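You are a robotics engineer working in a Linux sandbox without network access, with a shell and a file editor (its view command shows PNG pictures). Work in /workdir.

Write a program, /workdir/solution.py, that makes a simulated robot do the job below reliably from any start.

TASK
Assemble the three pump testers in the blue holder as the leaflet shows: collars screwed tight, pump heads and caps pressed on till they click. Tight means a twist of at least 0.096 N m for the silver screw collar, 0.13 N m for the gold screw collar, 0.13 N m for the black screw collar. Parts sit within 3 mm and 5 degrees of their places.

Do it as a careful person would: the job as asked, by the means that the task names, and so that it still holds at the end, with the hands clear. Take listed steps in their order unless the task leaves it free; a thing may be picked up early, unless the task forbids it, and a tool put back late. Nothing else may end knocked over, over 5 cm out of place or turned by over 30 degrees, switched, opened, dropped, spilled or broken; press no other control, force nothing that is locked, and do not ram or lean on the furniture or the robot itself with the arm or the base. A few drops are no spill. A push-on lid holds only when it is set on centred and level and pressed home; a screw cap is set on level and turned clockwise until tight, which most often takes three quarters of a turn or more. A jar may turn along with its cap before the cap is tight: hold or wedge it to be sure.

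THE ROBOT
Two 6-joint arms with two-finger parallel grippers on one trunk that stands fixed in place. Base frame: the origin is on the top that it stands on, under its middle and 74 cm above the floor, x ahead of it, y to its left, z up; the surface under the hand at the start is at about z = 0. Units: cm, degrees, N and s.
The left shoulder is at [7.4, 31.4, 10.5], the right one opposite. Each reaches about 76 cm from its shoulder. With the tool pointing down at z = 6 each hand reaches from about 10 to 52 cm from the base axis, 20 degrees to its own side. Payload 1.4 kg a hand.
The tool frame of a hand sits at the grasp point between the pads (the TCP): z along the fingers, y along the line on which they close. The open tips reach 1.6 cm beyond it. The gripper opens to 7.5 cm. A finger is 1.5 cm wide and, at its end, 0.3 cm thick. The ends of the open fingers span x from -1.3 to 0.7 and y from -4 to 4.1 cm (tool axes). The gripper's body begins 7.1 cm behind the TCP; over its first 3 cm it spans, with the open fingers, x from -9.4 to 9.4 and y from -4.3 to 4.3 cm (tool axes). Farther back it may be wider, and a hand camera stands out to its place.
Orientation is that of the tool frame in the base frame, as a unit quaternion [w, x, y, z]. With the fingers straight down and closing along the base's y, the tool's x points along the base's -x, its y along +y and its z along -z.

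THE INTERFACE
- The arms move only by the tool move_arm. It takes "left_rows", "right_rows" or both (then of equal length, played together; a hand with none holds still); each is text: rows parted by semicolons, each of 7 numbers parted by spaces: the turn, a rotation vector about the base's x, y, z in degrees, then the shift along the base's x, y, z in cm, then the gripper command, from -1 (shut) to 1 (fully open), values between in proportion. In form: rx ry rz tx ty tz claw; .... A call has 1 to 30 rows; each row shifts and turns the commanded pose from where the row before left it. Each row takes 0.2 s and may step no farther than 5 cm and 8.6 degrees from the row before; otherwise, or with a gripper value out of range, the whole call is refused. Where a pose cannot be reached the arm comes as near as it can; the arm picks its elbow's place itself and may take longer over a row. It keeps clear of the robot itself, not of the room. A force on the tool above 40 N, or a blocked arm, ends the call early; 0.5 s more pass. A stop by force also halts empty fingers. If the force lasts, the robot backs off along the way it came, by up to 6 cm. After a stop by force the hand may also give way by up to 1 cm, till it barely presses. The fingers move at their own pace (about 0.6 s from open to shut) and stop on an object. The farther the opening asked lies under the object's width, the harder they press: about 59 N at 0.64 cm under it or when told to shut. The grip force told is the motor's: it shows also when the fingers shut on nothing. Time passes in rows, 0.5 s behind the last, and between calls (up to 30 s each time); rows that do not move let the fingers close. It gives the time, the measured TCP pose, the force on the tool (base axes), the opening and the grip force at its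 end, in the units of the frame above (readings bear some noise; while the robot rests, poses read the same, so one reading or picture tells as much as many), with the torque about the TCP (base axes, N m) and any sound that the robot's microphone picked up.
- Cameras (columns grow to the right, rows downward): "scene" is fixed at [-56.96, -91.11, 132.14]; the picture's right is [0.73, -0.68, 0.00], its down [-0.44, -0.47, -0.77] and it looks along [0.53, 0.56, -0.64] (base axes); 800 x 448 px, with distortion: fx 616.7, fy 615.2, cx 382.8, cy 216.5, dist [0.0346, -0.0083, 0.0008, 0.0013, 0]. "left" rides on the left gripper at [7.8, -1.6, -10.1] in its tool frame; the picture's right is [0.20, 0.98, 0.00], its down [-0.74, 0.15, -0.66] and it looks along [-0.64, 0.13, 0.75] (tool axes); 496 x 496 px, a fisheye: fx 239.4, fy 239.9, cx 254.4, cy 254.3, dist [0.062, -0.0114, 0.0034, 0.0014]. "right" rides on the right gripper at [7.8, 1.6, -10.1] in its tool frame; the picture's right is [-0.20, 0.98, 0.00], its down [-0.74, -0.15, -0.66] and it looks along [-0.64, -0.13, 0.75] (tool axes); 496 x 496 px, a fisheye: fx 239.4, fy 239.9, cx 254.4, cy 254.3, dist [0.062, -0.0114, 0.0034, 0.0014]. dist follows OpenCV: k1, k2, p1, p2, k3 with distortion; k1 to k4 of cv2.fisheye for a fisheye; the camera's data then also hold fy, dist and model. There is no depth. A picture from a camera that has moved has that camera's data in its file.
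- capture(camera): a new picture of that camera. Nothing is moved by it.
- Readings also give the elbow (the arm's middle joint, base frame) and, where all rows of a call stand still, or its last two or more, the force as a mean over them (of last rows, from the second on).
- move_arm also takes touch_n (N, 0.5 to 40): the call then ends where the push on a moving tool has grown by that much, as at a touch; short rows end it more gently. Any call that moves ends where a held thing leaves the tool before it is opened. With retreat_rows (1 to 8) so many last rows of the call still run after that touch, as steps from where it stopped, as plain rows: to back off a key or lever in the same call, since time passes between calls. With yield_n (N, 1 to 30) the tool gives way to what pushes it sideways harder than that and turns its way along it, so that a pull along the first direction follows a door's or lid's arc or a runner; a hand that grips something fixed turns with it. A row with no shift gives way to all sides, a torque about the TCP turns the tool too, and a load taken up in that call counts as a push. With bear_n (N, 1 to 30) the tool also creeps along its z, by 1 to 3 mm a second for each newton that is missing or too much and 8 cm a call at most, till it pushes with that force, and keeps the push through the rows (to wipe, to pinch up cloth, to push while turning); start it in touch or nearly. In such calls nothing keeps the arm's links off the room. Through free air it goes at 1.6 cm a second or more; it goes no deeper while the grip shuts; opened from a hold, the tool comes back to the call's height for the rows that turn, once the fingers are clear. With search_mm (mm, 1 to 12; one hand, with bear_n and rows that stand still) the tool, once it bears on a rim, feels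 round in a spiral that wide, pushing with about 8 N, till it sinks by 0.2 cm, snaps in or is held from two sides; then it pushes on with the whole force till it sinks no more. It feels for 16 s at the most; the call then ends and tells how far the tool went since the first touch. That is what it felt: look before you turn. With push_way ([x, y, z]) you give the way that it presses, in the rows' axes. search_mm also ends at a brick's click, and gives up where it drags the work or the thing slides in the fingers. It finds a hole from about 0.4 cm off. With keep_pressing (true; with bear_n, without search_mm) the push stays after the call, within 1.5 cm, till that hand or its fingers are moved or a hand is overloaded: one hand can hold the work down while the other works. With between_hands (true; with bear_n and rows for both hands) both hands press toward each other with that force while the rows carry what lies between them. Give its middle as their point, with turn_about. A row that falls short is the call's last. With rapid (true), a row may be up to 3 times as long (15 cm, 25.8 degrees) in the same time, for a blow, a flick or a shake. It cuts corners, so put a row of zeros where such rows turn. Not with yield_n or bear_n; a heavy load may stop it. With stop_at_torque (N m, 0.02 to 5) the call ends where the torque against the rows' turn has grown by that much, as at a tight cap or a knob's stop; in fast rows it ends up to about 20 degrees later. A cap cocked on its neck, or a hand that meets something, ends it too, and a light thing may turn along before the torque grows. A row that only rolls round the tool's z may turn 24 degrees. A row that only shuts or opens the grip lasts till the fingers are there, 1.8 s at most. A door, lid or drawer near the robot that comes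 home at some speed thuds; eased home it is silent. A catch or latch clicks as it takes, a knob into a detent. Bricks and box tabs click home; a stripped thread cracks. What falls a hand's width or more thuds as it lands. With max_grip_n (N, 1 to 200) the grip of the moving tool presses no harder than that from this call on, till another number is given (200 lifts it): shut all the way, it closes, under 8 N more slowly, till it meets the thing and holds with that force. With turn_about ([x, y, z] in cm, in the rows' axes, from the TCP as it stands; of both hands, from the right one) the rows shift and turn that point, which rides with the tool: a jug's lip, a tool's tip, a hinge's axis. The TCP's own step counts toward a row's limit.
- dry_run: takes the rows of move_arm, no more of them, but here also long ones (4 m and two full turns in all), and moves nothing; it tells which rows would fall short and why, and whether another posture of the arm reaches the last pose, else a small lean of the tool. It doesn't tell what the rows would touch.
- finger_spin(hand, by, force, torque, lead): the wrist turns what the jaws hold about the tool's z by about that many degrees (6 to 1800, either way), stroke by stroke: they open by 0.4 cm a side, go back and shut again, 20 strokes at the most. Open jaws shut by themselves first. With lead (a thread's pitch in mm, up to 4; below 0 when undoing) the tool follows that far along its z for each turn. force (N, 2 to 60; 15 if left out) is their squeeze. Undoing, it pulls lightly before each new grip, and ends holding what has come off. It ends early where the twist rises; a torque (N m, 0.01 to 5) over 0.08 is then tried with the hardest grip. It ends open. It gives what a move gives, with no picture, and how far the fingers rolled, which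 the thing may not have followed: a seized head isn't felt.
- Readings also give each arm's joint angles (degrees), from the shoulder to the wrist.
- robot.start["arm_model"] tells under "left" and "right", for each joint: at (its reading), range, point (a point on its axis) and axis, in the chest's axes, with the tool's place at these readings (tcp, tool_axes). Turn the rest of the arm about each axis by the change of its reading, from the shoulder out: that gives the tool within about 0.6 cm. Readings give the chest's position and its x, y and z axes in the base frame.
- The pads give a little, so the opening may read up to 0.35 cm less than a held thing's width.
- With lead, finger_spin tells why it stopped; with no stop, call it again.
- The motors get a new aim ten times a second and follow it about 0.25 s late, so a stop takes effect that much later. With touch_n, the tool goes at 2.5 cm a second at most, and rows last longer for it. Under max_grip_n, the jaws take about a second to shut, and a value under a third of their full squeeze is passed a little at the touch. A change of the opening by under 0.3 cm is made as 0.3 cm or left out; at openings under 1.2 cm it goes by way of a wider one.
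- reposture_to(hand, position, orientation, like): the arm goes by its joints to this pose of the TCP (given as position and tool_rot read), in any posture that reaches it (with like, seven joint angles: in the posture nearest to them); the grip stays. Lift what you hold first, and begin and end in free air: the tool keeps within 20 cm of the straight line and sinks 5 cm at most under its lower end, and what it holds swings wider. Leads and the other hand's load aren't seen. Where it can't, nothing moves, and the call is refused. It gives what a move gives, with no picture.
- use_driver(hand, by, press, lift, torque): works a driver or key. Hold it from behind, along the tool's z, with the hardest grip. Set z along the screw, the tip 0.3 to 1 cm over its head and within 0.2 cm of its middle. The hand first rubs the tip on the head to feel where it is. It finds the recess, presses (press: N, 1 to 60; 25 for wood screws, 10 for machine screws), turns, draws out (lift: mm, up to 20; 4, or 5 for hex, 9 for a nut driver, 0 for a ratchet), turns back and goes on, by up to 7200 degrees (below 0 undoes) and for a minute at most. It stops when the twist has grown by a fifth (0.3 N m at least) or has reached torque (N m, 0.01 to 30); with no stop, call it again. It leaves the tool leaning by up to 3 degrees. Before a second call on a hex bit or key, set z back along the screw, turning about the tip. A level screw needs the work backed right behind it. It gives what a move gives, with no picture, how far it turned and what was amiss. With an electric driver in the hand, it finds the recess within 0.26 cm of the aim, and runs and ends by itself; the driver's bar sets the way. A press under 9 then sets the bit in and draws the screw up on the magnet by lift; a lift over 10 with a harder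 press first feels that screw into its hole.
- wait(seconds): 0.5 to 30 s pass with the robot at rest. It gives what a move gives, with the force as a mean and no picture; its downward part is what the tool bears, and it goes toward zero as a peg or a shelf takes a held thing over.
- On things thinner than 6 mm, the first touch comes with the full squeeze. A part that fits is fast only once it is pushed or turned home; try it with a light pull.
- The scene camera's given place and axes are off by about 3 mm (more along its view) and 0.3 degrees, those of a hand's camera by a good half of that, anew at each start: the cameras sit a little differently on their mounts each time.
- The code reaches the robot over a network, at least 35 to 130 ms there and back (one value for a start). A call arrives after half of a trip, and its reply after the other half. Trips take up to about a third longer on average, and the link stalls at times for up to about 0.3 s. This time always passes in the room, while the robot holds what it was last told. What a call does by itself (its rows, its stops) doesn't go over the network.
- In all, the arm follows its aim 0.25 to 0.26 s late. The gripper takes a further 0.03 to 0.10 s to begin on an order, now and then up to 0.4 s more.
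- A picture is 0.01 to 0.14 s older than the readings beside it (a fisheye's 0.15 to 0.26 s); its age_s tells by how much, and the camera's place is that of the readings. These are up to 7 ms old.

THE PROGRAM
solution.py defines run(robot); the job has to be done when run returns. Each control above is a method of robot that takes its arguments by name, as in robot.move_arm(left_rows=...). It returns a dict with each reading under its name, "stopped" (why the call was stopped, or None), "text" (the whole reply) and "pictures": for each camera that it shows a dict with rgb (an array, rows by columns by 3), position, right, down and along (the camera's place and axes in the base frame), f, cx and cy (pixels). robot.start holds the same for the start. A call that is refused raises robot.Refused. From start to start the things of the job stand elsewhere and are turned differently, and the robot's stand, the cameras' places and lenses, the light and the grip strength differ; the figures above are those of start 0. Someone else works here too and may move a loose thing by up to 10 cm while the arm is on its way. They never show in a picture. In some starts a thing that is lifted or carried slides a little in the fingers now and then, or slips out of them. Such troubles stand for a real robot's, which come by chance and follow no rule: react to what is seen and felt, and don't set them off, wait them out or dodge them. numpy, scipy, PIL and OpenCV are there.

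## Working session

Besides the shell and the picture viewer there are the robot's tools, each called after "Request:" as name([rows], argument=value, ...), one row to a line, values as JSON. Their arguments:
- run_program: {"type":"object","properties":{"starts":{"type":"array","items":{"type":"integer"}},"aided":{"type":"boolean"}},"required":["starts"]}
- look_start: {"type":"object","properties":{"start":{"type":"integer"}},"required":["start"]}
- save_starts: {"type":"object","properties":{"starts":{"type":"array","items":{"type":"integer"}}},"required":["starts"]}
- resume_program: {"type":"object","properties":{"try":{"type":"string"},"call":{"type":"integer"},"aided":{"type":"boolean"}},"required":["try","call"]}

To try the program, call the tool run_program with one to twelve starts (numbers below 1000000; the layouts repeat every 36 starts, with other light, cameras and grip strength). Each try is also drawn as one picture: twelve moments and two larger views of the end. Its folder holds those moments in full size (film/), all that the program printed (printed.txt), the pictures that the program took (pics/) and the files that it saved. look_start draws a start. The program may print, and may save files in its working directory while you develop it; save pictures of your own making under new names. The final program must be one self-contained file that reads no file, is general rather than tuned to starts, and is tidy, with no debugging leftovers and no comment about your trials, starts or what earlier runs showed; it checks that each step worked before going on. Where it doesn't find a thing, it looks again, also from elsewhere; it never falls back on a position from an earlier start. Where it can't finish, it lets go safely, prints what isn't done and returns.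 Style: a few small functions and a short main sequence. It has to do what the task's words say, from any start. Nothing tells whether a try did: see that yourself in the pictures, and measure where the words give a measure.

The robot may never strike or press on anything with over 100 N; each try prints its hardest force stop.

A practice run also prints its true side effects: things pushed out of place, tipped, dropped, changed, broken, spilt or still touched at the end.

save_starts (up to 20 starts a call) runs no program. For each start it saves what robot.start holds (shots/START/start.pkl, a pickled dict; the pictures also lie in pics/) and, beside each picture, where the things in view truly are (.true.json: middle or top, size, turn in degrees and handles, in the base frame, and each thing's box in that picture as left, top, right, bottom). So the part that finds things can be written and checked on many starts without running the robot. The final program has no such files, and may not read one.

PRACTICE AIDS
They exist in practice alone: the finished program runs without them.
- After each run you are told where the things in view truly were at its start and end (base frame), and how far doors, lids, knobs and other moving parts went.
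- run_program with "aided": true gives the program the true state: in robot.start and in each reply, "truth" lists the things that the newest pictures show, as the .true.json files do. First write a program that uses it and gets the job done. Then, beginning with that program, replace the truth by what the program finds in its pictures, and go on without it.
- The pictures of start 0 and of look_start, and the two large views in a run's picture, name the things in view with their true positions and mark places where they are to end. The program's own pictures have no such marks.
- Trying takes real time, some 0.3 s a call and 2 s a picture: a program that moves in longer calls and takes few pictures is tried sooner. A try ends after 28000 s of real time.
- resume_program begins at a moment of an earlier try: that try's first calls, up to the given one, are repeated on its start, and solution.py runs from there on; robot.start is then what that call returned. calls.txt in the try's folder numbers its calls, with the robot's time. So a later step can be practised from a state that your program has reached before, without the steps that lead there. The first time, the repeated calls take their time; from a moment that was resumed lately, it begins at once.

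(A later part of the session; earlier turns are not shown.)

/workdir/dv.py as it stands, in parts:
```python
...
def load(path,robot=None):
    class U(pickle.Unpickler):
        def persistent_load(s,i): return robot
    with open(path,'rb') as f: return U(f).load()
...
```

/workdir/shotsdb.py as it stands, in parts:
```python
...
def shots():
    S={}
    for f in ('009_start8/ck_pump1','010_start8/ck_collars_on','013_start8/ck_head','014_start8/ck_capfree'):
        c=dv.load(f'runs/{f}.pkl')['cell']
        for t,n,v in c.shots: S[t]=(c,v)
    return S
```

Request:
run_program(starts=[62,84,75,50,51,88,53,54,56,57,58,59], aided=true)

```text
start 62: the program ran to its end; ended at 2075 s after 2273 calls; force stops 2, the hardest at 40 N; side effects: none; picture: runs/037_start62/film.png
truly, at the start (base frame, cm): serum tester bottle middle [23.3, -3.5, 4.1], turned -11.0 degrees; short dip tube pump middle [38.0, 43.0, 8.5], turned -90.0 degrees; foundation tester bottle middle [12.6, -8.6, 4.6], turned 76.0 degrees; medium dip tube pump middle [38.0, 55.0, 8.0], turned -90.0 degrees; cleanser tester bottle middle [36.5, -4.7, 5.3], turned -144.0 degrees; long dip tube pump middle [38.0, 49.0, 7.3], turned -90.0 degrees; silver screw collar middle [34.7, -15.7, 0.9], turned -122.0 degrees; silver pump head middle [11.4, 23.7, 0.8], turned 169.0 degrees; silver rimmed cap middle [19.5, 30.7, 1.4], turned -161.0 degrees; gold screw collar middle [15.7, 11.4, 0.9], turned 78.0 degrees; gold pump head middle [15.3, 46.4, 0.8], turned 96.0 degrees; gold rimmed cap middle [20.3, 20.6, 1.6], turned 40.0 degrees; black screw collar middle [17.7, -18.1, 0.9], turned -41.0 degrees; black pump head middle [23.0, 40.8, 0.8], turned -46.0 degrees; black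 rimmed cap middle [27.8, -20.2, 1.8], turned 173.0 degrees; tester leaflet middle [51.7, -2.8, 13.3], turned -90.0 degrees
truly, at the end (base frame, cm): serum tester bottle middle [31.7, 26.4, 4.7], turned 90.0 degrees; short dip tube pump middle [31.7, 26.4, 6.5], turned -142.0 degrees; foundation tester bottle middle [31.6, 18.0, 5.2], turned 88.0 degrees; medium dip tube pump middle [31.5, 18.0, 6.9], turned -169.0 degrees; cleanser tester bottle middle [31.6, 9.5, 5.9], turned -92.0 degrees; long dip tube pump middle [31.5, 9.5, 7.6], turned -170.0 degrees; silver screw collar middle [31.7, 26.4, 8.4], turned -75.0 degrees; silver pump head middle [11.4, 23.7, 0.8], turned 169.0 degrees; silver rimmed cap middle [19.5, 30.7, 1.4], turned -161.0 degrees; gold screw collar middle [31.6, 18.0, 9.4], turned 100.0 degrees; gold pump head middle [31.5, 18.0, 12.4], turned 14.0 degrees; gold rimmed cap middle [20.3, 20.6, 1.6], turned 40.0 degrees; black screw collar middle [31.6, 9.5, 10.8], turned -14.0 degrees; black pump head middle [31.5, 9.5, 13.8], turned -113.0 degrees; black rimmed cap middle [27.8, -20.2, 1.8], turned 173.0 degrees; carton leaflet middle [50.9, 41.0, 13.3], turned 90.0 degrees
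truly, parts that move: brown shipping carton left top flap turns from 90 (shut) to 0 (open) degrees: 0 at the start, 0 to 0 on the way, 0 at the end; brown shipping carton left wall turns from 90 (shut) to 0 (open) degrees: 2 at the start, 2 to 2 on the way, 2 at the end; brown shipping carton back top flap turns from 90 (shut) to 0 (open) degrees: 0 at the start, 0 to 0 on the way, 0 at the end
[518 830] Trying again: the fingers do not hold the cleanser collar.
[529 848] Trying again: the fingers do not hold the cleanser collar.
[1489 1583] Trying again: no free way for the right arm.
[1718 1583] Trying again: no free way for the right arm.
[1951 1583] Trying again: no free way for the right arm.
[2190 2047] Trying again: the fingers are held up on their way to the serum head.
[2273 2061] Stopping: there is no way to take hold of the serum head.
[2273 2061] Not done: serum head, serum cap, foundation cap, cleanser cap
[2273 2061] sbo0 fbo0 cbo0 spu0 fpu0 cpu0 fco0 cco0 sco23 fhe2 che0 cpu 435

start 84: the program ran to its end; ended at 1895 s after 1326 calls; force stops 0; side effects: none; picture: runs/037_start84/film.png
truly, at the start (base frame, cm): serum tester bottle middle [19.3, -45.0, 4.1], turned 176.0 degrees; short dip tube pump middle [38.0, 13.0, 8.5], turned -90.0 degrees; foundation tester bottle middle [27.2, -42.2, 4.6], turned -19.0 degrees; medium dip tube pump middle [38.0, 25.0, 8.0], turned -90.0 degrees; cleanser tester bottle middle [25.2, -35.2, 5.3], turned -105.0 degrees; long dip tube pump middle [38.0, 19.0, 7.3], turned -90.0 degrees; silver screw collar middle [22.3, -54.6, 0.9], turned -145.0 degrees; silver pump head middle [5.4, 12.5, 0.8], turned 131.0 degrees; silver rimmed cap middle [18.4, -5.0, 1.4], turned 95.0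 degrees; gold screw collar middle [12.7, -13.1, 0.9], turned 50.0 degrees; gold pump head middle [23.7, -0.7, 0.8], turned -24.0 degrees; gold rimmed cap middle [13.1, 5.5, 1.6], turned 156.0 degrees; black screw collar middle [11.3, -50.3, 0.9], turned 26.0 degrees; black pump head middle [20.2, 20.9, 0.8], turned -147.0 degrees; tester leaflet middle [50.0, -34.2, 13.3], turned -86.0 degrees; carton leaflet middle [50.6, 11.0, 13.3], turned 90.0 degrees
truly, at the end (base frame, cm): serum tester bottle middle [31.6, -3.4, 4.7], turned -90.0 degrees; short dip tube pump middle [31.6, -3.4, 6.5], turned -102.0 degrees; foundation tester bottle middle [31.7, -12.1, 5.2], turned -90.0 degrees; medium dip tube pump middle [31.7, -12.0, 6.9], turned -142.0 degrees; cleanser tester bottle middle [31.7, -20.5, 5.9], turned -90.0 degrees; long dip tube pump middle [31.7, -20.4, 7.6], turned -141.0 degrees; silver screw collar middle [31.6, -3.4, 8.4], turned -45.0 degrees; silver pump head middle [31.6, -3.4, 11.4], turned -115.0 degrees; silver rimmed cap middle [31.6, -3.4, 10.4], turned 179.0 degrees; gold screw collar middle [31.7, -12.1, 9.4], turned 11.0 degrees; gold pump head middle [31.7, -12.0, 12.4], turned -44.0 degrees; gold rimmed cap middle [31.7, -12.1, 11.4], turned 135.0 degrees; black screw collar middle [31.7, -20.5, 10.8], turned 104.0 degrees; black pump head middle [31.7, -20.4, 13.8], turned 146.0 degrees; tester leaflet middle [50.0, -34.2, 13.3], turned -86.0 degrees
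[955 1555] Trying again: the serum cap does not click.
[1071 1706] Trying again: the foundation cap does not click.
[1326 1895] All three testers are assembled.
[1326 1895] sbo0 fbo2 cbo0 spu0 fpu0 cpu6 sco0 fco0 cco0 she0 che0 fhe0 sca0 fca0 cca0 cpu 103

start 75: the program ran to its end; ended at 1911 s after 1324 calls; force stops 0; side effects: none; picture: runs/037_start75/film.png
truly, at the start (base frame, cm): serum tester bottle middle [5.9, 15.5, 4.1], turned -11.0 degrees; short dip tube pump middle [38.0, 43.0, 8.5], turned -90.0 degrees; foundation tester bottle middle [22.3, -17.3, 4.6], turned -172.0 degrees; medium dip tube pump middle [38.0, 55.0, 8.0], turned -90.0 degrees; cleanser tester bottle middle [14.9, -17.1, 5.3], turned 123.0 degrees; long dip tube pump middle [38.0, 49.0, 7.3], turned -90.0 degrees; silver screw collar middle [39.6, 13.5, 0.9], turned -94.0 degrees; silver pump head middle [23.6, 10.9, 0.8], turned 111.0 degrees; silver rimmed cap middle [28.4, 42.0, 1.4], turned -167.0 degrees; gold screw collar middle [15.1, 10.1, 0.9], turned 37.0 degrees; gold pump head middle [18.1, 20.4, 0.8], turned -29.0 degrees; gold rimmed cap middle [27.8, 58.3, 1.6], turned 63.0 degrees; black screw collar middle [33.0, -7.8, 0.9], turned -10.0 degrees; black pump head middle [20.6, 43.5, 0.8], turned -114.0 degrees; black rimmed cap middle [12.2, 0.8, 1.8], turned -31.0 degrees; tester leaflet middle [53.6, -4.7, 13.3], turned -89.0 degrees
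truly, at the end (base frame, cm): serum tester bottle middle [31.6, 26.4, 4.7], turned 90.0 degrees; short dip tube pump middle [31.6, 26.4, 6.5], turned -137.0 degrees; foundation tester bottle middle [31.6, 17.9, 5.2], turned -90.0 degrees; medium dip tube pump middle [31.6, 18.0, 6.9], turned -172.0 degrees; cleanser tester bottle middle [31.6, 9.4, 5.9], turned 90.0 degrees; silver screw collar middle [31.6, 26.4, 8.4], turned -75.0 degrees; silver pump head middle [31.6, 26.4, 11.4], turned 150.0 degrees; silver rimmed cap middle [31.6, 26.4, 10.4], turned 101.0 degrees; gold screw collar middle [31.6, 17.9, 9.4], turned 66.0 degrees; gold pump head middle [31.6, 18.0, 12.4], turned -21.0 degrees; gold rimmed cap middle [31.6, 17.9, 11.4], turned 110.0 degrees; black screw collar middle [31.6, 9.4, 10.8], turned -1.0 degrees; black rimmed cap middle [31.6, 9.4, 12.8], turned -173.0 degrees; carton leaflet middle [50.6, 41.0, 13.3], turned 90.0 degrees
truly, parts that move: brown shipping carton front top flap turns from 90 (shut) to 0 (open) degrees: 0 at the start, 0 to 0 on the way, 0 at the end; brown shipping carton back top flap turns from 90 (shut) to 0 (open) degrees: 0 at the start, 0 to 0 on the way, 0 at the end; brown shipping carton left top flap turns from 90 (shut) to 0 (open) degrees: 0 at the start, 0 to 0 on the way, 0 at the end
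[688 884] Trying again: the fingers do not hold the foundation collar.
[1324 1911] All three testers are assembled.
[1324 1911] cbo0 fbo0 sbo0 spu0 fpu0 cpu0 sco3 fco3 cco2 fhe0 che0 she0 cca1 sca2 fca11 cpu 114

start 50: the program ran to its end; ended at 2103 s after 1262 calls; force stops 0; side effects: none; picture: runs/037_start50/film.png
truly, at the start (base frame, cm): serum tester bottle middle [40.9, -14.8, 4.1], turned -77.0 degrees; short dip tube pump middle [38.0, 33.0, 8.5], turned -90.0 degrees; foundation tester bottle middle [38.2, -37.6, 4.6], turned -89.0 degrees; medium dip tube pump middle [38.0, 45.0, 8.0], turned -90.0 degrees; cleanser tester bottle middle [30.6, -13.1, 5.3], turned -42.0 degrees; long dip tube pump middle [38.0, 39.0, 7.3], turned -90.0 degrees; silver screw collar middle [20.1, -15.0, 0.9], turned -93.0 degrees; silver pump head middle [20.7, 23.5, 0.8], turned -24.0 degrees; silver rimmed cap middle [19.4, 3.2, 1.4], turned 33.0 degrees; gold screw collar middle [27.2, -29.4, 0.9], turned 114.0 degrees; gold pump head middle [30.6, 55.3, 0.8], turned -65.0 degrees; gold rimmed cap middle [9.9, 14.8, 1.6], turned -94.0 degrees; black screw collar middle [12.2, -2.3, 0.9], turned -93.0 degrees; black pump head middle [20.1, 40.4, 0.8], turned -15.0 degrees; black rimmed cap middle [36.7, -22.5, 1.8], turned 142.0 degrees; tester leaflet middle [54.2, -18.4, 13.3], turned -89.0 degrees
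truly, at the end (base frame, cm): serum tester bottle middle [31.6, 16.5, 4.7], turned -90.0 degrees; short dip tube pump middle [31.6, 16.5, 6.5], turned -131.0 degrees; foundation tester bottle middle [31.7, 8.0, 5.2], turned 89.0 degrees; medium dip tube pump middle [31.7, 8.0, 6.9], turned -179.0 degrees; cleanser tester bottle middle [31.6, -0.5, 5.9], turned -91.0 degrees; long dip tube pump middle [31.5, -0.5, 7.6], turned -153.0 degrees; silver screw collar middle [31.6, 16.5, 8.4], turned -46.0 degrees; silver pump head middle [31.6, 16.5, 11.4], turned -48.0 degrees; silver rimmed cap middle [31.6, 16.5, 10.4], turned -137.0 degrees; gold screw collar middle [31.7, 8.0, 9.4], turned 150.0 degrees; gold pump head middle [31.7, 8.0, 12.4], turned -146.0 degrees; gold rimmed cap middle [31.7, 8.0, 11.4], turned -169.0 degrees; black screw collar middle [31.6, -0.5, 10.8], turned -109.0 degrees; black pump head middle [31.5, -0.5, 13.8], turned -40.0 degrees; black rimmed cap middle [31.6, -0.5, 12.8], turned -67.0 degrees; carton leaflet middle [50.6, 31.0, 13.3], turned 90.0 degrees
truly, parts that move: brown shipping carton front top flap turns from 90 (shut) to 0 (open) degrees: 0 at the start, 0 to 0 on the way, 0 at the end; brown shipping carton back top flap turns from 90 (shut) to 0 (open) degrees: 0 at the start, 0 to 0 on the way, 0 at the end
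[1144 1898] Trying again: the foundation cap does not click.
[1262 2103] All three testers are assembled.
[1262 2103] cbo0 fbo2 sbo4 spu0 fpu0 cpu0 sco14 cco0 fco2 she0 fhe2 che3 cca1 fca0 sca3 cpu 98

start 51: the program ran to its end; ended at 1766 s after 1096 calls; force stops 0; side effects: none; picture: runs/037_start51/film.png
truly, at the start (base frame, cm): serum tester bottle middle [28.5, -27.0, 4.1], turned 174.0 degrees; short dip tube pump middle [38.0, 38.0, 8.5], turned -90.0 degrees; foundation tester bottle middle [22.8, -17.9, 4.6], turned 14.0 degrees; medium dip tube pump middle [38.0, 50.0, 8.0], turned -90.0 degrees; cleanser tester bottle middle [40.0, 2.7, 5.3], turned 73.0 degrees; long dip tube pump middle [38.0, 44.0, 7.3], turned -90.0 degrees; silver screw collar middle [16.0, 11.2, 0.9], turned 40.0 degrees; silver pump head middle [39.7, 8.7, 0.8], turned -47.0 degrees; silver rimmed cap middle [22.6, 11.7, 1.4], turned -173.0 degrees; gold screw collar middle [33.8, -22.1, 0.9], turned 133.0 degrees; gold pump head middle [14.3, 46.4, 0.8], turned 98.0 degrees; gold rimmed cap middle [20.1, 52.5, 1.6], turned 173.0 degrees; black screw collar middle [31.1, -8.0, 0.9], turned 35.0 degrees; black pump head middle [37.5, 15.0, 0.8], turned -63.0 degrees; black rimmed cap middle [10.8, -6.3, 1.8], turned 38.0 degrees; tester leaflet middle [54.5, -11.8, 13.3], turned -89.0 degrees
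truly, at the end (base frame, cm): serum tester bottle middle [31.6, 21.4, 4.7], turned -90.0 degrees; short dip tube pump middle [31.6, 21.4, 6.5], turned -129.0 degrees; foundation tester bottle middle [31.7, 13.0, 5.2], turned 90.0 degrees; cleanser tester bottle middle [31.6, 4.5, 5.9], turned 89.0 degrees; silver screw collar middle [31.6, 21.4, 8.4], turned 76.0 degrees; silver pump head middle [31.6, 21.4, 11.4], turned -38.0 degrees; silver rimmed cap middle [31.6, 21.4, 10.4], turned 98.0 degrees; gold screw collar middle [31.7, 13.0, 9.4], turned -176.0 degrees; gold rimmed cap middle [31.7, 13.0, 11.4], turned -152.0 degrees; black screw collar middle [31.6, 4.5, 10.8], turned 27.0 degrees; black rimmed cap middle [31.6, 4.5, 12.8], turned -164.0 degrees; carton leaflet middle [50.6, 36.0, 13.3], turned 90.0 degrees
truly, parts that move: brown shipping carton back top flap turns from 90 (shut) to 0 (open) degrees: 0 at the start, 0 to 0 on the way, 0 at the end; brown shipping carton front top flap turns from 90 (shut) to 0 (open) degrees: 0 at the start, 0 to 0 on the way, 0 at the end
[1096 1766] All three testers are assembled.
[1096 1766] cbo0 fbo0 sbo0 spu0 fpu0 cpu0 sco3 cco0 fco2 she2 fhe0 che0 fca0 cca3 sca0 cpu 132

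start 88: the program ran to its end; ended at 1984 s after 1228 calls; force stops 0; side effects: none; picture: runs/037_start88/film.png
truly, at the start (base frame, cm): serum tester bottle middle [35.6, -19.6, 4.1], turned 179.0 degrees; short dip tube pump middle [38.0, 33.0, 8.5], turned -90.0 degrees; foundation tester bottle middle [36.2, -11.8, 4.6], turned 146.0 degrees; medium dip tube pump middle [38.0, 45.0, 8.0], turned -90.0 degrees; cleanser tester bottle middle [26.9, -35.9, 5.3], turned 127.0 degrees; silver screw collar middle [16.9, -1.4, 0.9], turned 164.0 degrees; silver pump head middle [21.4, 44.6, 0.8], turned -108.0 degrees; silver rimmed cap middle [18.8, 19.7, 1.4], turned -168.0 degrees; gold screw collar middle [28.1, -26.6, 0.9], turned 149.0 degrees; gold pump head middle [26.2, 57.2, 0.8], turned 64.0 degrees; gold rimmed cap middle [14.7, 6.4, 1.6], turned -168.0 degrees; black screw collar middle [28.4, -16.3, 0.9], turned -4.0 degrees; black pump head middle [20.1, 8.0, 0.8], turned -163.0 degrees; black rimmed cap middle [37.3, 10.4, 1.8], turned 97.0 degrees; tester leaflet middle [53.0, -14.7, 13.3], turned -88.0 degrees; carton leaflet middle [50.6, 31.0, 13.3], turned 90.0 degrees
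truly, at the end (base frame, cm): serum tester bottle middle [31.7, 16.5, 4.7], turned 90.0 degrees; short dip tube pump middle [31.7, 16.5, 6.5], turned -133.0 degrees; foundation tester bottle middle [31.6, 8.0, 5.2], turned -90.0 degrees; medium dip tube pump middle [31.6, 7.9, 6.9], turned -173.0 degrees; cleanser tester bottle middle [31.6, -0.5, 5.9], turned 90.0 degrees; long dip tube pump middle [31.6, -0.5, 7.7], turned -165.0 degrees; silver screw collar middle [31.7, 16.5, 8.4], turned -177.0 degrees; silver pump head middle [31.7, 16.5, 11.4], turned -134.0 degrees; silver rimmed cap middle [31.7, 16.5, 10.4], turned -131.0 degrees; gold screw collar middle [31.6, 8.0, 9.4], turned -168.0 degrees; gold pump head middle [31.6, 7.9, 12.4], turned -25.0 degrees; gold rimmed cap middle [31.6, 8.0, 11.4], turned -168.0 degrees; black screw collar middle [31.6, -0.5, 10.8], turned 15.0 degrees; black pump head middle [31.6, -0.5, 13.8], turned -155.0 degrees; black rimmed cap middle [31.6, -0.5, 12.8], turned -171.0 degrees; carton leaflet middle [50.6, 31.0, 13.3], turned 90.0 degrees
truly, parts that move: brown shipping carton back top flap turns from 90 (shut) to 0 (open) degrees: 0 at the start, 0 to 0 on the way, 0 at the end
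[1010 1619] Trying again: the cleanser cap does not click.
[1228 1984] All three testers are assembled.
[1228 1984] fbo2 cbo6 sbo0 spu0 fpu0 cpu0 sco0 cco0 fco0 ! she1 fhe2 che0 cca0 sca12 fca0 cpu 121

start 53: the program ran to its end; ended at 1773 s after 1129 calls; force stops 0; side effects: none; picture: runs/037_start53/film.png
truly, at the start (base frame, cm): serum tester bottle middle [19.9, -22.6, 4.1], turned 12.0 degrees; short dip tube pump middle [38.0, 23.0, 8.5], turned -90.0 degrees; foundation tester bottle middle [39.4, -8.6, 4.6], turned -149.0 degrees; medium dip tube pump middle [38.0, 35.0, 8.0], turned -90.0 degrees; cleanser tester bottle middle [27.7, -21.7, 5.3], turned -37.0 degrees; long dip tube pump middle [38.0, 29.0, 7.3], turned -90.0 degrees; silver screw collar middle [20.9, -44.1, 0.9], turned 148.0 degrees; silver pump head middle [13.3, 0.7, 0.8], turned 92.0 degrees; silver rimmed cap middle [10.5, 9.2, 1.4], turned -15.0 degrees; gold screw collar middle [17.6, -3.9, 0.9], turned -85.0 degrees; gold pump head middle [29.8, 21.4, 0.8], turned 117.0 degrees; gold rimmed cap middle [19.5, 31.0, 1.6], turned 8.0 degrees; black screw collar middle [29.2, -28.0, 0.9], turned -9.0 degrees; black pump head middle [31.8, 17.5, 0.8], turned -76.0 degrees; black rimmed cap middle [19.7, 3.3, 1.8], turned -38.0 degrees; tester leaflet middle [54.5, -28.7, 13.3], turned -88.0 degrees
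truly, at the end (base frame, cm): serum tester bottle middle [31.7, 6.6, 4.7], turned -90.0 degrees; short dip tube pump middle [31.7, 6.6, 6.5], turned -117.0 degrees; foundation tester bottle middle [31.6, -2.0, 5.2], turned -91.0 degrees; medium dip tube pump middle [31.6, -2.0, 6.9], turned -157.0 degrees; cleanser tester bottle middle [31.5, -10.5, 5.9], turned -90.0 degrees; long dip tube pump middle [31.6, -10.4, 7.6], turned -155.0 degrees; silver screw collar middle [31.7, 6.6, 8.4], turned -141.0 degrees; silver pump head middle [31.7, 6.6, 11.4], turned 129.0 degrees; silver rimmed cap middle [31.7, 6.6, 10.4], turned -164.0 degrees; gold screw collar middle [31.6, -2.0, 9.4], turned -118.0 degrees; gold pump head middle [31.6, -2.0, 12.4], turned 111.0 degrees; gold rimmed cap middle [31.6, -2.0, 11.4], turned 175.0 degrees; black screw collar middle [31.5, -10.5, 10.8], turned 16.0 degrees; black pump head middle [31.6, -10.4, 13.8], turned -119.0 degrees; black rimmed cap middle [31.5, -10.5, 12.8], turned 136.0 degrees; tester leaflet middle [54.5, -28.7, 13.3], turned -88.0 degrees
[1031 1611] Trying again: the foundation cap does not click.
[1102 1730] Trying again: the cleanser cap does not click.
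[1129 1773] All three testers are assembled.
[1129 1773] cbo0 sbo0 fbo2 spu0 fpu0 cpu1 fco0 cco0 sco4 she4 fhe0 che0 sca4 fca0 cca0 cpu 89

start 54: the program ran to its end; ended at 1924 s after 1288 calls; force stops 0; side effects: none; picture: runs/037_start54/film.png
truly, at the start (base frame, cm): serum tester bottle middle [11.3, -8.7, 4.1], turned -57.0 degrees; short dip tube pump middle [38.0, 43.0, 8.5], turned -90.0 degrees; foundation tester bottle middle [32.7, -35.1, 4.6], turned -17.0 degrees; medium dip tube pump middle [38.0, 55.0, 8.0], turned -90.0 degrees; cleanser tester bottle middle [31.9, -14.2, 5.3], turned -167.0 degrees; long dip tube pump middle [38.0, 49.0, 7.3], turned -90.0 degrees; silver screw collar middle [24.4, 9.0, 0.9], turned 127.0 degrees; silver pump head middle [23.9, 27.0, 0.8], turned 106.0 degrees; silver rimmed cap middle [14.0, 41.4, 1.4], turned -117.0 degrees; gold screw collar middle [36.9, -2.4, 0.9], turned -7.0 degrees; gold pump head middle [27.1, 38.3, 0.8], turned -128.0 degrees; gold rimmed cap middle [29.9, 46.6, 1.6], turned -66.0 degrees; black screw collar middle [28.5, -26.2, 0.9], turned 126.0 degrees; black pump head middle [38.5, 12.8, 0.8], turned 175.0 degrees; black rimmed cap middle [11.6, 3.1, 1.8], turned 142.0 degrees; tester leaflet middle [54.0, -3.3, 13.3], turned -92.0 degrees
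truly, at the end (base frame, cm): serum tester bottle middle [31.6, 26.5, 4.7], turned 90.0 degrees; short dip tube pump middle [31.6, 26.6, 6.5], turned -118.0 degrees; foundation tester bottle middle [31.6, 18.0, 5.2], turned 90.0 degrees; medium dip tube pump middle [31.6, 18.0, 6.9], turned 180.0 degrees; cleanser tester bottle middle [31.6, 9.5, 5.9], turned -91.0 degrees; long dip tube pump middle [31.6, 9.5, 7.7], turned -179.0 degrees; silver screw collar middle [31.6, 26.5, 8.4], turned 172.0 degrees; silver pump head middle [31.6, 26.6, 11.4], turned 124.0 degrees; silver rimmed cap middle [31.6, 26.5, 10.4], turned -143.0 degrees; gold screw collar middle [31.6, 18.0, 9.4], turned 11.0 degrees; gold pump head middle [31.6, 18.0, 12.4], turned -178.0 degrees; gold rimmed cap middle [31.6, 18.0, 11.4], turned -158.0 degrees; black screw collar middle [31.6, 9.5, 10.8], turned 153.0 degrees; black pump head middle [31.6, 9.5, 13.8], turned 168.0 degrees; black rimmed cap middle [31.6, 9.5, 12.8], turned 179.0 degrees; carton leaflet middle [50.6, 41.0, 13.3], turned 90.0 degrees
[1258 1876] Trying again: the serum cap does not click.
[1288 1924] All three testers are assembled.
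[1288 1924] sbo0 cbo0 fbo0 spu0 fpu0 cpu0 fco0 cco0 sco5 fhe0 che0 she0 fca0 cca3 sca0 cpu 175

start 56: the program ran to its end; ended at 1950 s after 1214 calls; force stops 0; side effects: none; picture: runs/037_start56/film.png
truly, at the start (base frame, cm): serum tester bottle middle [25.5, -31.2, 4.1], turned 74.0 degrees; short dip tube pump middle [38.0, 33.0, 8.5], turned -90.0 degrees; foundation tester bottle middle [32.3, -22.7, 4.6], turned -59.0 degrees; medium dip tube pump middle [38.0, 45.0, 8.0], turned -90.0 degrees; cleanser tester bottle middle [21.0, 9.1, 5.3], turned 24.0 degrees; long dip tube pump middle [38.0, 39.0, 7.3], turned -90.0 degrees; silver screw collar middle [30.8, -31.4, 0.9], turned -28.0 degrees; silver rimmed cap middle [8.9, 43.2, 1.4], turned 35.0 degrees; gold screw collar middle [20.5, -5.0, 0.9], turned -76.0 degrees; gold pump head middle [25.2, 38.3, 0.8], turned -176.0 degrees; gold rimmed cap middle [9.2, 10.5, 1.6], turned 127.0 degrees; black screw collar middle [16.6, 1.7, 0.9], turned 76.0 degrees; black pump head middle [21.4, 25.7, 0.8], turned -4.0 degrees; black rimmed cap middle [27.6, -13.9, 1.8], turned 109.0 degrees; tester leaflet middle [53.4, -15.0, 13.3], turned -90.0 degrees; carton leaflet middle [50.6, 31.0, 13.3], turned 90.0 degrees
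truly, at the end (base frame, cm): serum tester bottle middle [31.6, 16.5, 4.7], turned 90.0 degrees; short dip tube pump middle [31.6, 16.5, 6.5], turned -126.0 degrees; foundation tester bottle middle [31.6, 8.1, 5.2], turned -90.0 degrees; medium dip tube pump middle [31.6, 8.1, 6.9], turned -173.0 degrees; cleanser tester bottle middle [31.6, -0.5, 5.9], turned 89.0 degrees; long dip tube pump middle [31.6, -0.5, 7.6], turned -167.0 degrees; silver screw collar middle [31.6, 16.5, 8.4], turned 25.0 degrees; silver pump head middle [31.6, 16.5, 11.4], turned -49.0 degrees; silver rimmed cap middle [31.6, 16.5, 10.4], turned 89.0 degrees; gold screw collar middle [31.6, 8.1, 9.4], turned -60.0 degrees; gold pump head middle [31.6, 8.1, 12.4], turned 120.0 degrees; gold rimmed cap middle [31.6, 8.1, 11.4], turned -145.0 degrees; black screw collar middle [31.6, -0.5, 10.8], turned -16.0 degrees; black pump head middle [31.6, -0.5, 13.8], turned -55.0 degrees; black rimmed cap middle [31.6, -0.5, 12.8], turned -157.0 degrees; carton leaflet middle [50.6, 31.0, 13.3], turned 90.0 degrees
truly, parts that move: brown shipping carton front top flap turns from 90 (shut) to 0 (open) degrees: 0 at the start, 0 to 0 on the way, 0 at the end; brown shipping carton back top flap turns from 90 (shut) to 0 (open) degrees: 0 at the start, 0 to 0 on the way, 0 at the end; brown shipping carton left top flap turns from 90 (shut) to 0 (open) degrees: 0 at the start, 0 to 0 on the way, 0 at the end
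[1187 1906] Trying again: the foundation cap does not click.
[1214 1950] All three testers are assembled.
[1214 1950] fbo5 cbo1 sbo0 spu0 fpu0 cpu0 fco0 cco0 sco0 she0 fhe0 che0 sca1 cca0 fca0 cpu 102

start 57: the program ran to its end; ended at 531 s after 391 calls; force stops 0; side effects: none; picture: runs/037_start57/film.png
truly, at the start (base frame, cm): serum tester bottle middle [15.2, -13.5, 4.1], turned -112.0 degrees; foundation tester bottle middle [23.1, -13.5, 4.6], turned -84.0 degrees; medium dip tube pump middle [38.0, 45.0, 8.0], turned -90.0 degrees; cleanser tester bottle middle [25.3, -33.3, 5.3], turned -70.0 degrees; long dip tube pump middle [38.0, 39.0, 7.3], turned -90.0 degrees; silver screw collar middle [20.5, 1.8, 0.9], turned -54.0 degrees; silver pump head middle [14.2, 24.7, 0.8], turned 1.0 degrees; silver rimmed cap middle [11.0, 5.7, 1.4], turned 56.0 degrees; gold screw collar middle [13.3, 13.6, 0.9], turned 159.0 degrees; gold rimmed cap middle [34.1, 56.4, 1.6], turned 120.0 degrees; black screw collar middle [47.1, -41.9, 0.9], turned -3.0 degrees; black pump head middle [25.5, 28.3, 0.8], turned -179.0 degrees; black rimmed cap middle [21.9, 11.2, 1.8], turned 18.0 degrees; tester leaflet middle [46.0, -15.0, 13.3], turned -97.0 degrees; carton leaflet middle [50.6, 31.0, 13.3], turned 90.0 degrees; eye cream box middle [71.0, -28.5, 1.7], turned 90.0 degrees
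truly, at the end (base frame, cm): serum tester bottle middle [15.2, -13.5, 4.1], turned -112.0 degrees; short dip tube pump middle [38.0, 33.0, 8.5], turned -90.0 degrees; foundation tester bottle middle [23.1, -13.5, 4.6], turned -84.0 degrees; medium dip tube pump middle [38.0, 45.0, 8.0], turned -90.0 degrees; cleanser tester bottle middle [25.3, -33.3, 5.3], turned -70.0 degrees; long dip tube pump middle [38.0, 39.0, 7.3], turned -90.0 degrees; silver pump head middle [14.2, 24.7, 0.8], turned 1.0 degrees; silver rimmed cap middle [11.0, 5.7, 1.4], turned 56.0 degrees; gold screw collar middle [13.3, 13.6, 0.9], turned 159.0 degrees; gold rimmed cap middle [34.1, 56.4, 1.6], turned 120.0 degrees; black screw collar middle [47.1, -41.9, 0.9], turned -3.0 degrees; black pump head middle [25.5, 28.3, 0.8], turned -179.0 degrees; black rimmed cap middle [21.9, 11.2, 1.8], turned 18.0 degrees; carton leaflet middle [50.6, 31.0, 13.3], turned 90.0 degrees; tester leaflet middle [46.0, -15.0, 13.3], turned -97.0 degrees
truly, parts that move: brown shipping carton back top flap turns from 90 (shut) to 0 (open) degrees: 0 at the start, 0 to 0 on the way, 0 at the end; brown shipping carton front top flap turns from 90 (shut) to 0 (open) degrees: 0 at the start, 0 to 0 on the way, 0 at the end
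[388 523] Stopping: the foundation head is not to be found.
[391 531] Not done: serum bottle, foundation bottle, cleanser bottle, serum pump, foundation pump, cleanser pump, serum collar, foundation collar, cleanser collar, serum head, foundation head, cleanser head, serum cap, foundation cap, cleanser cap
[391 531] cpu 94

start 58: the program ran to its end; ended at 1839 s after 1160 calls; force stops 0; side effects: none; picture: runs/037_start58/film.png
truly, at the start (base frame, cm): serum tester bottle middle [7.9, -5.2, 4.1], turned -36.0 degrees; short dip tube pump middle [38.0, 33.0, 8.5], turned -90.0 degrees; foundation tester bottle middle [30.3, -16.5, 4.6], turned 45.0 degrees; medium dip tube pump middle [38.0, 45.0, 8.0], turned -90.0 degrees; cleanser tester bottle middle [16.4, 2.8, 5.3], turned 72.0 degrees; long dip tube pump middle [38.0, 39.0, 7.3], turned -90.0 degrees; silver screw collar middle [33.7, -31.5, 0.9], turned 10.0 degrees; silver pump head middle [18.4, 39.0, 0.8], turned -87.0 degrees; silver rimmed cap middle [19.0, 44.7, 1.4], turned -175.0 degrees; gold screw collar middle [22.4, -5.8, 0.9], turned 170.0 degrees; gold pump head middle [29.8, 31.2, 0.8], turned -28.0 degrees; gold rimmed cap middle [23.5, 26.4, 1.6], turned 105.0 degrees; black screw collar middle [30.1, -25.7, 0.9], turned 110.0 degrees; black pump head middle [21.0, 12.5, 0.8], turned -33.0 degrees; black rimmed cap middle [15.1, -12.6, 1.8], turned 98.0 degrees; tester leaflet middle [53.4, -15.0, 13.3], turned -90.0 degrees
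truly, at the end (base frame, cm): serum tester bottle middle [31.7, 16.4, 4.7], turned -90.0 degrees; short dip tube pump middle [31.6, 16.4, 6.5], turned -130.0 degrees; foundation tester bottle middle [31.6, 8.0, 5.2], turned 89.0 degrees; cleanser tester bottle middle [31.6, -0.5, 5.9], turned 89.0 degrees; silver screw collar middle [31.7, 16.4, 8.4], turned 76.0 degrees; silver pump head middle [31.6, 16.4, 11.4], turned -153.0 degrees; silver rimmed cap middle [31.7, 16.4, 10.4], turned 104.0 degrees; gold pump head middle [31.6, 8.0, 12.4], turned -35.0 degrees; gold rimmed cap middle [31.6, 8.0, 11.4], turned -156.0 degrees; black screw collar middle [31.6, -0.5, 10.8], turned 145.0 degrees; black pump head middle [31.7, -0.5, 13.8], turned -70.0 degrees; black rimmed cap middle [31.6, -0.5, 12.8], turned -53.0 degrees; carton leaflet middle [50.6, 31.0, 13.3], turned 90.0 degrees
[999 1592] Trying again: the cleanser cap is not where it was.
[1160 1839] All three testers are assembled.
[1160 1839] fbo0 cbo0 sbo0 spu0 fpu0 cpu0 fco0 cco0 sco0 she3 fhe0 che0 fca0 cca0 sca0 cpu 112

start 59: the program ran to its end; ended at 2416 s after 1481 calls; force stops 0; side effects: none; picture: runs/037_start59/film.png
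truly, at the start (base frame, cm): serum tester bottle middle [19.4, -42.8, 4.1], turned 75.0 degrees; short dip tube pump middle [38.0, 13.0, 8.5], turned -90.0 degrees; foundation tester bottle middle [31.6, -33.3, 4.6], turned 151.0 degrees; medium dip tube pump middle [38.0, 25.0, 8.0], turned -90.0 degrees; cleanser tester bottle middle [21.5, -53.5, 5.3], turned -136.0 degrees; long dip tube pump middle [38.0, 19.0, 7.3], turned -90.0 degrees; silver pump head middle [29.0, 21.4, 0.8], turned -45.0 degrees; silver rimmed cap middle [27.0, 8.5, 1.4], turned 178.0 degrees; gold screw collar middle [18.9, -2.7, 0.9], turned 74.0 degrees; gold pump head middle [30.1, 26.4, 0.8], turned -54.0 degrees; gold rimmed cap middle [21.1, 15.8, 1.6], turned 67.0 degrees; black screw collar middle [22.7, -17.4, 0.9], turned 3.0 degrees; black pump head middle [18.5, -8.7, 0.8], turned 49.0 degrees; black rimmed cap middle [9.6, -14.4, 1.8], turned -83.0 degrees; tester leaflet middle [54.0, -36.2, 13.3], turned -90.0 degrees; carton leaflet middle [50.6, 11.0, 13.3], turned 90.0 degrees
truly, at the end (base frame, cm): serum tester bottle middle [31.7, -3.4, 4.7], turned -90.0 degrees; short dip tube pump middle [31.6, -3.4, 6.5], turned -111.0 degrees; foundation tester bottle middle [31.7, -12.0, 5.2], turned 90.0 degrees; medium dip tube pump middle [31.6, -12.1, 6.9], turned -151.0 degrees; cleanser tester bottle middle [31.6, -20.4, 5.9], turned 90.0 degrees; long dip tube pump middle [31.7, -20.4, 7.6], turned -136.0 degrees; silver screw collar middle [31.7, -3.4, 8.4], turned -102.0 degrees; silver pump head middle [31.6, -3.4, 11.4], turned -118.0 degrees; gold screw collar middle [31.7, -12.0, 9.4], turned 35.0 degrees; gold pump head middle [31.6, -12.1, 12.4],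 turned -97.0 degrees; gold rimmed cap middle [31.7, -12.0, 11.4], turned 175.0 degrees; black screw collar middle [31.6, -20.4, 10.8], turned -12.0 degrees; black pump head middle [31.7, -20.4, 13.8], turned 19.0 degrees; black rimmed cap middle [31.6, -20.4, 12.8], turned -91.0 degrees; tester leaflet middle [54.0, -36.2, 13.3], turned -90.0 degrees
truly, parts that move: brown shipping carton back top flap turns from 90 (shut) to 0 (open) degrees: 0 at the start, 0 to 0 on the way, 0 at the end; brown shipping carton front top flap turns from 90 (shut) to 0 (open) degrees: 0 at the start, 0 to 0 on the way, 0 at the end
[874 1406] Trying again: the foundation head is not where it was.
[1004 1629] Trying again: the foundation cap does not click.
[1268 2098] Trying again: the serum cap does not go in.
[1341 2220] Trying again: the serum cap does not click.
[1481 2416] All three testers are assembled.
[1481 2416] sbo0 fbo0 cbo0 spu0 fpu1 cpu7 sco0 fco0 cco6 she0 che0 fhe6 fca0 ! ! sca0 cca2 cpu 108
```

```bash
cd /workdir; grep -v "settle\|look survey\|travel" runs/037_start57/trace.txt | cut -c1-200 | head -60; python3 - <<'EOF'
import pickle
S=pickle.load(open('runs/037_start57/shots.pkl','rb'))
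for k,x in S[-1]['truth'].items(): print(k,x['centre'],x['size'],x['n'])
EOF
```

```text
[5 6] look find_holder left
[8 10] look find_holder right
[14 22] look calibrate_arm left
[18 27] look calibrate_arm left
[22 33] look calibrate_arm left
[26 37] look calibrate_arm left
[30 40] look calibrate_arm left
[34 44] look calibrate_arm left
[72 96] look calibrate_arm right
[76 101] look calibrate_arm right
[80 105] look calibrate_arm right
[84 109] look calibrate_arm right
[88 113] look calibrate_arm right
[92 117] look calibrate_arm right
[124 154]   orient serum bottle 3.0
[124 154]   orient foundation bottle 3.8
[124 154]   orient cleanser bottle 1.9
[124 154]   orient serum cap 5.3
[124 154]   orient foundation cap 12.5
[124 154]   orient cleanser cap 34.4
[124 154] holder [30.77  8.07  0.  ] off [ 0.83 -0.07  0.  ] leaflet [ 36.37 -13.43  -0.16] 28
[124 154]    serum bottle [ 14.5  -13.93   4.1 ] T-B [-0.13  0.5   0.  ] tilt 0/0 3.0
[124 154]    foundation bottle [ 22.25 -13.43   4.6 ] T-B [0.02 0.   0.  ] tilt 0/0 3.8
[124 154]    cleanser bottle [ 24.5  -33.18   5.3 ] T-B [-0.03 -0.05  0.  ] tilt 0/0 1.9
[124 154]    serum pump [37.13 33.08  8.45] T-B [ 0.03 -0.01  0.05] tilt 0/0 0.0
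[124 154]    foundation pump [37.12 45.08  7.95] T-B [ 0.05 -0.01  0.05] tilt 0/0 0.0
[124 154]    cleanser pump [37.13 39.08  7.25] T-B [ 0.04 -0.01  0.05] tilt 0/0 0.0
[124 154]    serum collar [19.75  1.82  0.9 ] T-B [-0.08  0.05  0.  ] tilt 0/0 0.0
[124 154]    foundation collar [12.25 13.32  0.9 ] T-B [0.22 0.35 0.  ] tilt 0/0 0.0
[124 154]    cleanser collar [ 45.75 -41.68   0.9 ] T-B [ 0.52 -0.15  0.  ] tilt 0/0 0.0
[124 154]    serum head [13.25 24.82  0.8 ] T-B [ 0.12 -0.05  0.  ] tilt 0/0 OLD 0.0
[124 154]    foundation head None  0.0
[124 154]    cleanser head [24.75 28.32  0.8 ] T-B [-0.08  0.05  0.  ] tilt 0/0 0.0
[124 154]    serum cap [10.    5.57  1.45] T-B [ 0.17  0.2  -0.05] tilt 90/90 5.3
[124 154]    foundation cap [33.25 56.32  1.59] T-B [0.02 0.15 0.01] tilt 90/90 12.5
[124 154]    cleanser cap [21.25 11.32  1.75] T-B [-0.18 -0.05  0.05] tilt 90/90 34.4
[124 154] SEARCH foundation head
[388 523] Stopping: the foundation head is not to be found.
[389 529]    line lift [ 24.53 -26.04  23.83] f 0 miss [-0.14 -0.03 -0.02] rot [ 0.12 -0.04 -0.31] F [0.9 0.6 1.5] w 7.5 
[391 531] Not done: serum bottle, foundation bottle, cleanser bottle, serum pump, foundation pump, cleanser pump, serum collar, foundation collar, cleanser collar, serum head, foundation head, cleanse
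[391 531] cpu 94
serum tester bottle [15.2, -13.5, 4.1] [3.0, 3.0, 8.2] 388
foundation tester bottle [23.1, -13.5, 4.6] [3.5, 3.5, 9.2] 388
medium dip tube pump [38.0, 45.0, 8.0] [2.0, 2.0, 10.9] 388
cleanser tester bottle [25.3, -33.3, 5.3] [4.2, 4.2, 10.6] 388
long dip tube pump [38.0, 39.0, 7.3] [2.3, 2.3, 12.3] 388
silver screw collar [20.5, 1.8, 0.9] [2.8, 2.7, 1.8] 388
silver pump head [14.2, 24.7, 0.8] [1.5, 1.5, 1.6] 388
silver rimmed cap [11.0, 5.7, 1.4] [2.9, 2.9, 5.0] 388
gold screw collar [13.3, 13.6, 0.9] [3.1, 3.0, 1.8] 388
gold rimmed cap [34.1, 56.4, 1.6] [3.2, 3.2, 5.0] 388
black screw collar [47.1, -41.9, 0.9] [3.4, 3.3, 1.8] 388
black pump head [25.5, 28.3, 0.8] [1.8, 1.8, 1.6] 388
black rimmed cap [21.9, 11.2, 1.8] [3.5, 3.5, 5.0] 388
tester leaflet [46.0, -15.0, 13.3] [42.0, 19.3, 26.5] 388
carton leaflet [50.6, 31.0, 13.3] [42.0, 19.3, 26.5] 388
eye cream box [71.0, -28.5, 1.7] [3.6, 9.0, 3.4] 385
short dip tube pump [38.0, 33.0, 8.5] [1.7, 1.7, 9.9] 388
gold pump head [10.9, 19.6, 0.8] [1.6, 1.6, 1.6] 375
bronzer box [71.5, -19.5, 1.3] [5.2, 7.5, 2.6] 123
red tape gun [78.1, 36.1, 2.9] [30.7, 12.5, 5.8] 179Traceback (most recent call last):
  File "<stdin>", line 3, in <module>
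KeyError: 'size'
```

```bash
cd /workdir && grep -n "PICK\|Trying\|DONE\|Stopping\|!!" runs/037_start62/trace.txt | cut -c1-220 | tail -50; grep -c "dry" runs/037_start62/trace.txt
```

```text
83:[127 188] PICK serum bottle left at [22.75 -3.33  4.1 ] grasp 0 pitch 15 spin 180 score 0.99  T-B [-0.18  0.    0.  ] tilt 0/0
121:[168 256] DONE serum bottle hops 0 time 68 T-B [ 0.02 -0.1   0.  ] tilt 0/0
122:[169 256] PICK foundation bottle left at [12.   -8.58  4.6 ] grasp 0 pitch 15 spin 90 score 0.99  T-B [-0.13  0.15  0.  ] tilt 0/0
160:[213 330] DONE foundation bottle hops 0 time 74 T-B [0. 0. 0.] tilt 0/0
161:[213 330] PICK cleanser bottle left at [36.   -4.58  5.3 ] grasp 0 pitch 15 spin 180 score 0.99  T-B [-0.23  0.05  0.  ] tilt 0/0
199:[257 400] DONE cleanser bottle hops 0 time 70 T-B [-0.02 -0.    0.  ] tilt 0/0
200:[257 400] PICK serum pump left at [37.2  43.18  8.45] grasp 0 pitch 30 spin 0 score 1.00  T-B [ 0.07 -0.02  0.05] tilt 0/0
239:[307 480] DONE serum pump hops 0 time 80 T-B [ 0.12 -0.1  -0.05] tilt 0/0
240:[307 480] PICK foundation pump left at [37.17 55.18  7.95] grasp 0 pitch 30 spin 0 score 1.00  T-B [ 0.1  -0.02  0.05] tilt 0/0
279:[354 555] DONE foundation pump hops 0 time 75 T-B [ 0.    0.   -0.05] tilt 0/0
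280:[354 555] PICK cleanser pump left at [37.18 49.18  7.25] grasp 0 pitch 30 spin 0 score 1.00  T-B [ 0.08 -0.02  0.05] tilt 0/0
319:[402 634] DONE cleanser pump hops 0 time 78 T-B [-0.02 -0.   -0.05] tilt 0/0
320:[403 634] PICK foundation collar left at [15.   11.67  0.9 ] grasp 0 pitch 15 spin 0 score 0.99  T-B [-0.03 -0.1   0.  ] tilt 0/0
326:[411 651]   !! stopped in row 1 (left hand): the force on the tool passed its limit at 40 N (the readings are from after the stop); the commanded pose is now the measured one | stopped: stopped in row 1 (left hand): 
387:[478 767]   !! stopped in row 2 (left hand): the force on the tool passed its limit at 40 N (the readings are from after the stop); the commanded pose is now the measured one | stopped: stopped in row 2 (left hand): 
422:[510 815] DONE foundation collar hops 0 time 181 T-B [0. 0. 0.] tilt 0/0
423:[511 815] PICK cleanser collar left at [ 17.   -18.08   0.9 ] grasp 0 pitch 15 spin 225 score 0.99  T-B [-0.03  0.15  0.  ] tilt 0/0
430:[518 830] Trying again: the fingers do not hold the cleanser collar.
434:[522 834] PICK cleanser collar left at [ 16.85 -18.13   0.9 ] grasp 0 pitch 15 spin 338 score 0.99  T-B [0.22 0.2  0.  ] tilt 0/0
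441:[529 848] Trying again: the fingers do not hold the cleanser collar.
445:[533 853] PICK cleanser collar left at [ 17.32 -18.1    0.9 ] grasp 0 pitch 15 spin 278 score 0.99  T-B [-0.25 -0.33  0.  ] tilt 0/0
544:[643 1033] DONE cleanser collar hops 0 time 180 T-B [-0.02 -0.    0.  ] tilt 0/0
545:[643 1033] PICK serum collar left at [ 34.   -15.58   0.9 ] grasp 0 pitch 25 spin 262 score 0.87  T-B [-0.03  0.05  0.  ] tilt 0/0
746:[856 1425] DONE serum collar hops 23 time 392 T-B [ 0.12 -0.1   0.  ] tilt 0/0
763:[865 1425] PICK foundation head left at [14.5  46.67  0.8 ] grasp 0 pitch 15 spin 0 score 0.99  T-B [ 0.07 -0.1   0.  ] tilt 0/0
807:[907 1499]   !! heard: snap | stopped: None
812:[910 1504] DONE foundation head hops 2 time 79 T-B [-0.1  0.   0. ] tilt 0/0
829:[919 1504] PICK cleanser head left at [22.25 40.92  0.8 ] grasp 0 pitch 15 spin 0 score 0.99  T-B [0.02 0.05 0.  ] tilt 0/0
867:[956 1566]   !! heard: snap | stopped: None
872:[959 1571] DONE cleanser head hops 0 time 68 T-B [-0.12 -0.    0.  ] tilt 0/0
1886:[1489 1583] PICK serum head right at [10.5  23.92  0.8 ] grasp 2 pitch 5 spin 7 score 0.05 RELAY [22.64 -8.69  0.8 ] T-B [ 0.17 -0.05  0.  ] tilt 0/0
1887:[1489 1583] Trying again: no free way for the right arm.
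2325:[1718 1583] PICK serum head right at [10.5  23.92  0.8 ] grasp 2 pitch 5 spin 7 score 0.03 RELAY [ 16.81 -11.4    0.8 ] T-B [ 0.17 -0.05  0.  ] tilt 0/0
2326:[1718 1583] Trying again: no free way for the right arm.
2774:[1951 1583] PICK serum head right at [10.5  23.92  0.8 ] grasp 2 pitch 5 spin 7 score 0.02 RELAY [33.43 -5.76  0.8 ] T-B [ 0.17 -0.05  0.  ] tilt 0/0
2775:[1951 1583] Trying again: no free way for the right arm.
3228:[2177 1583] PICK serum head right at [10.5  23.92  0.8 ] grasp 1 pitch 40 spin 165 score 0.02 RELAY [18.06  5.52  0.8 ] T-B [ 0.17 -0.05  0.  ] tilt 0/0
3235:[2186 2046]   !! right hand out of reach, approached as far as the arm can: row 1 (row 1: the arm would meet the robot's body; short by 0.3 cm and 0.0 degrees) | stopped: None
3240:[2190 2047]   !! right hand out of reach, approached as far as the arm can: row 1 (row 1: the arm would meet the robot's body; short by 0.6 cm and 0.0 degrees) | stopped: None
3242:[2190 2047] Trying again: the fingers are held up on their way to the serum head.
3400:[2273 2061] Stopping: there is no way to take hold of the serum head.
1315
```

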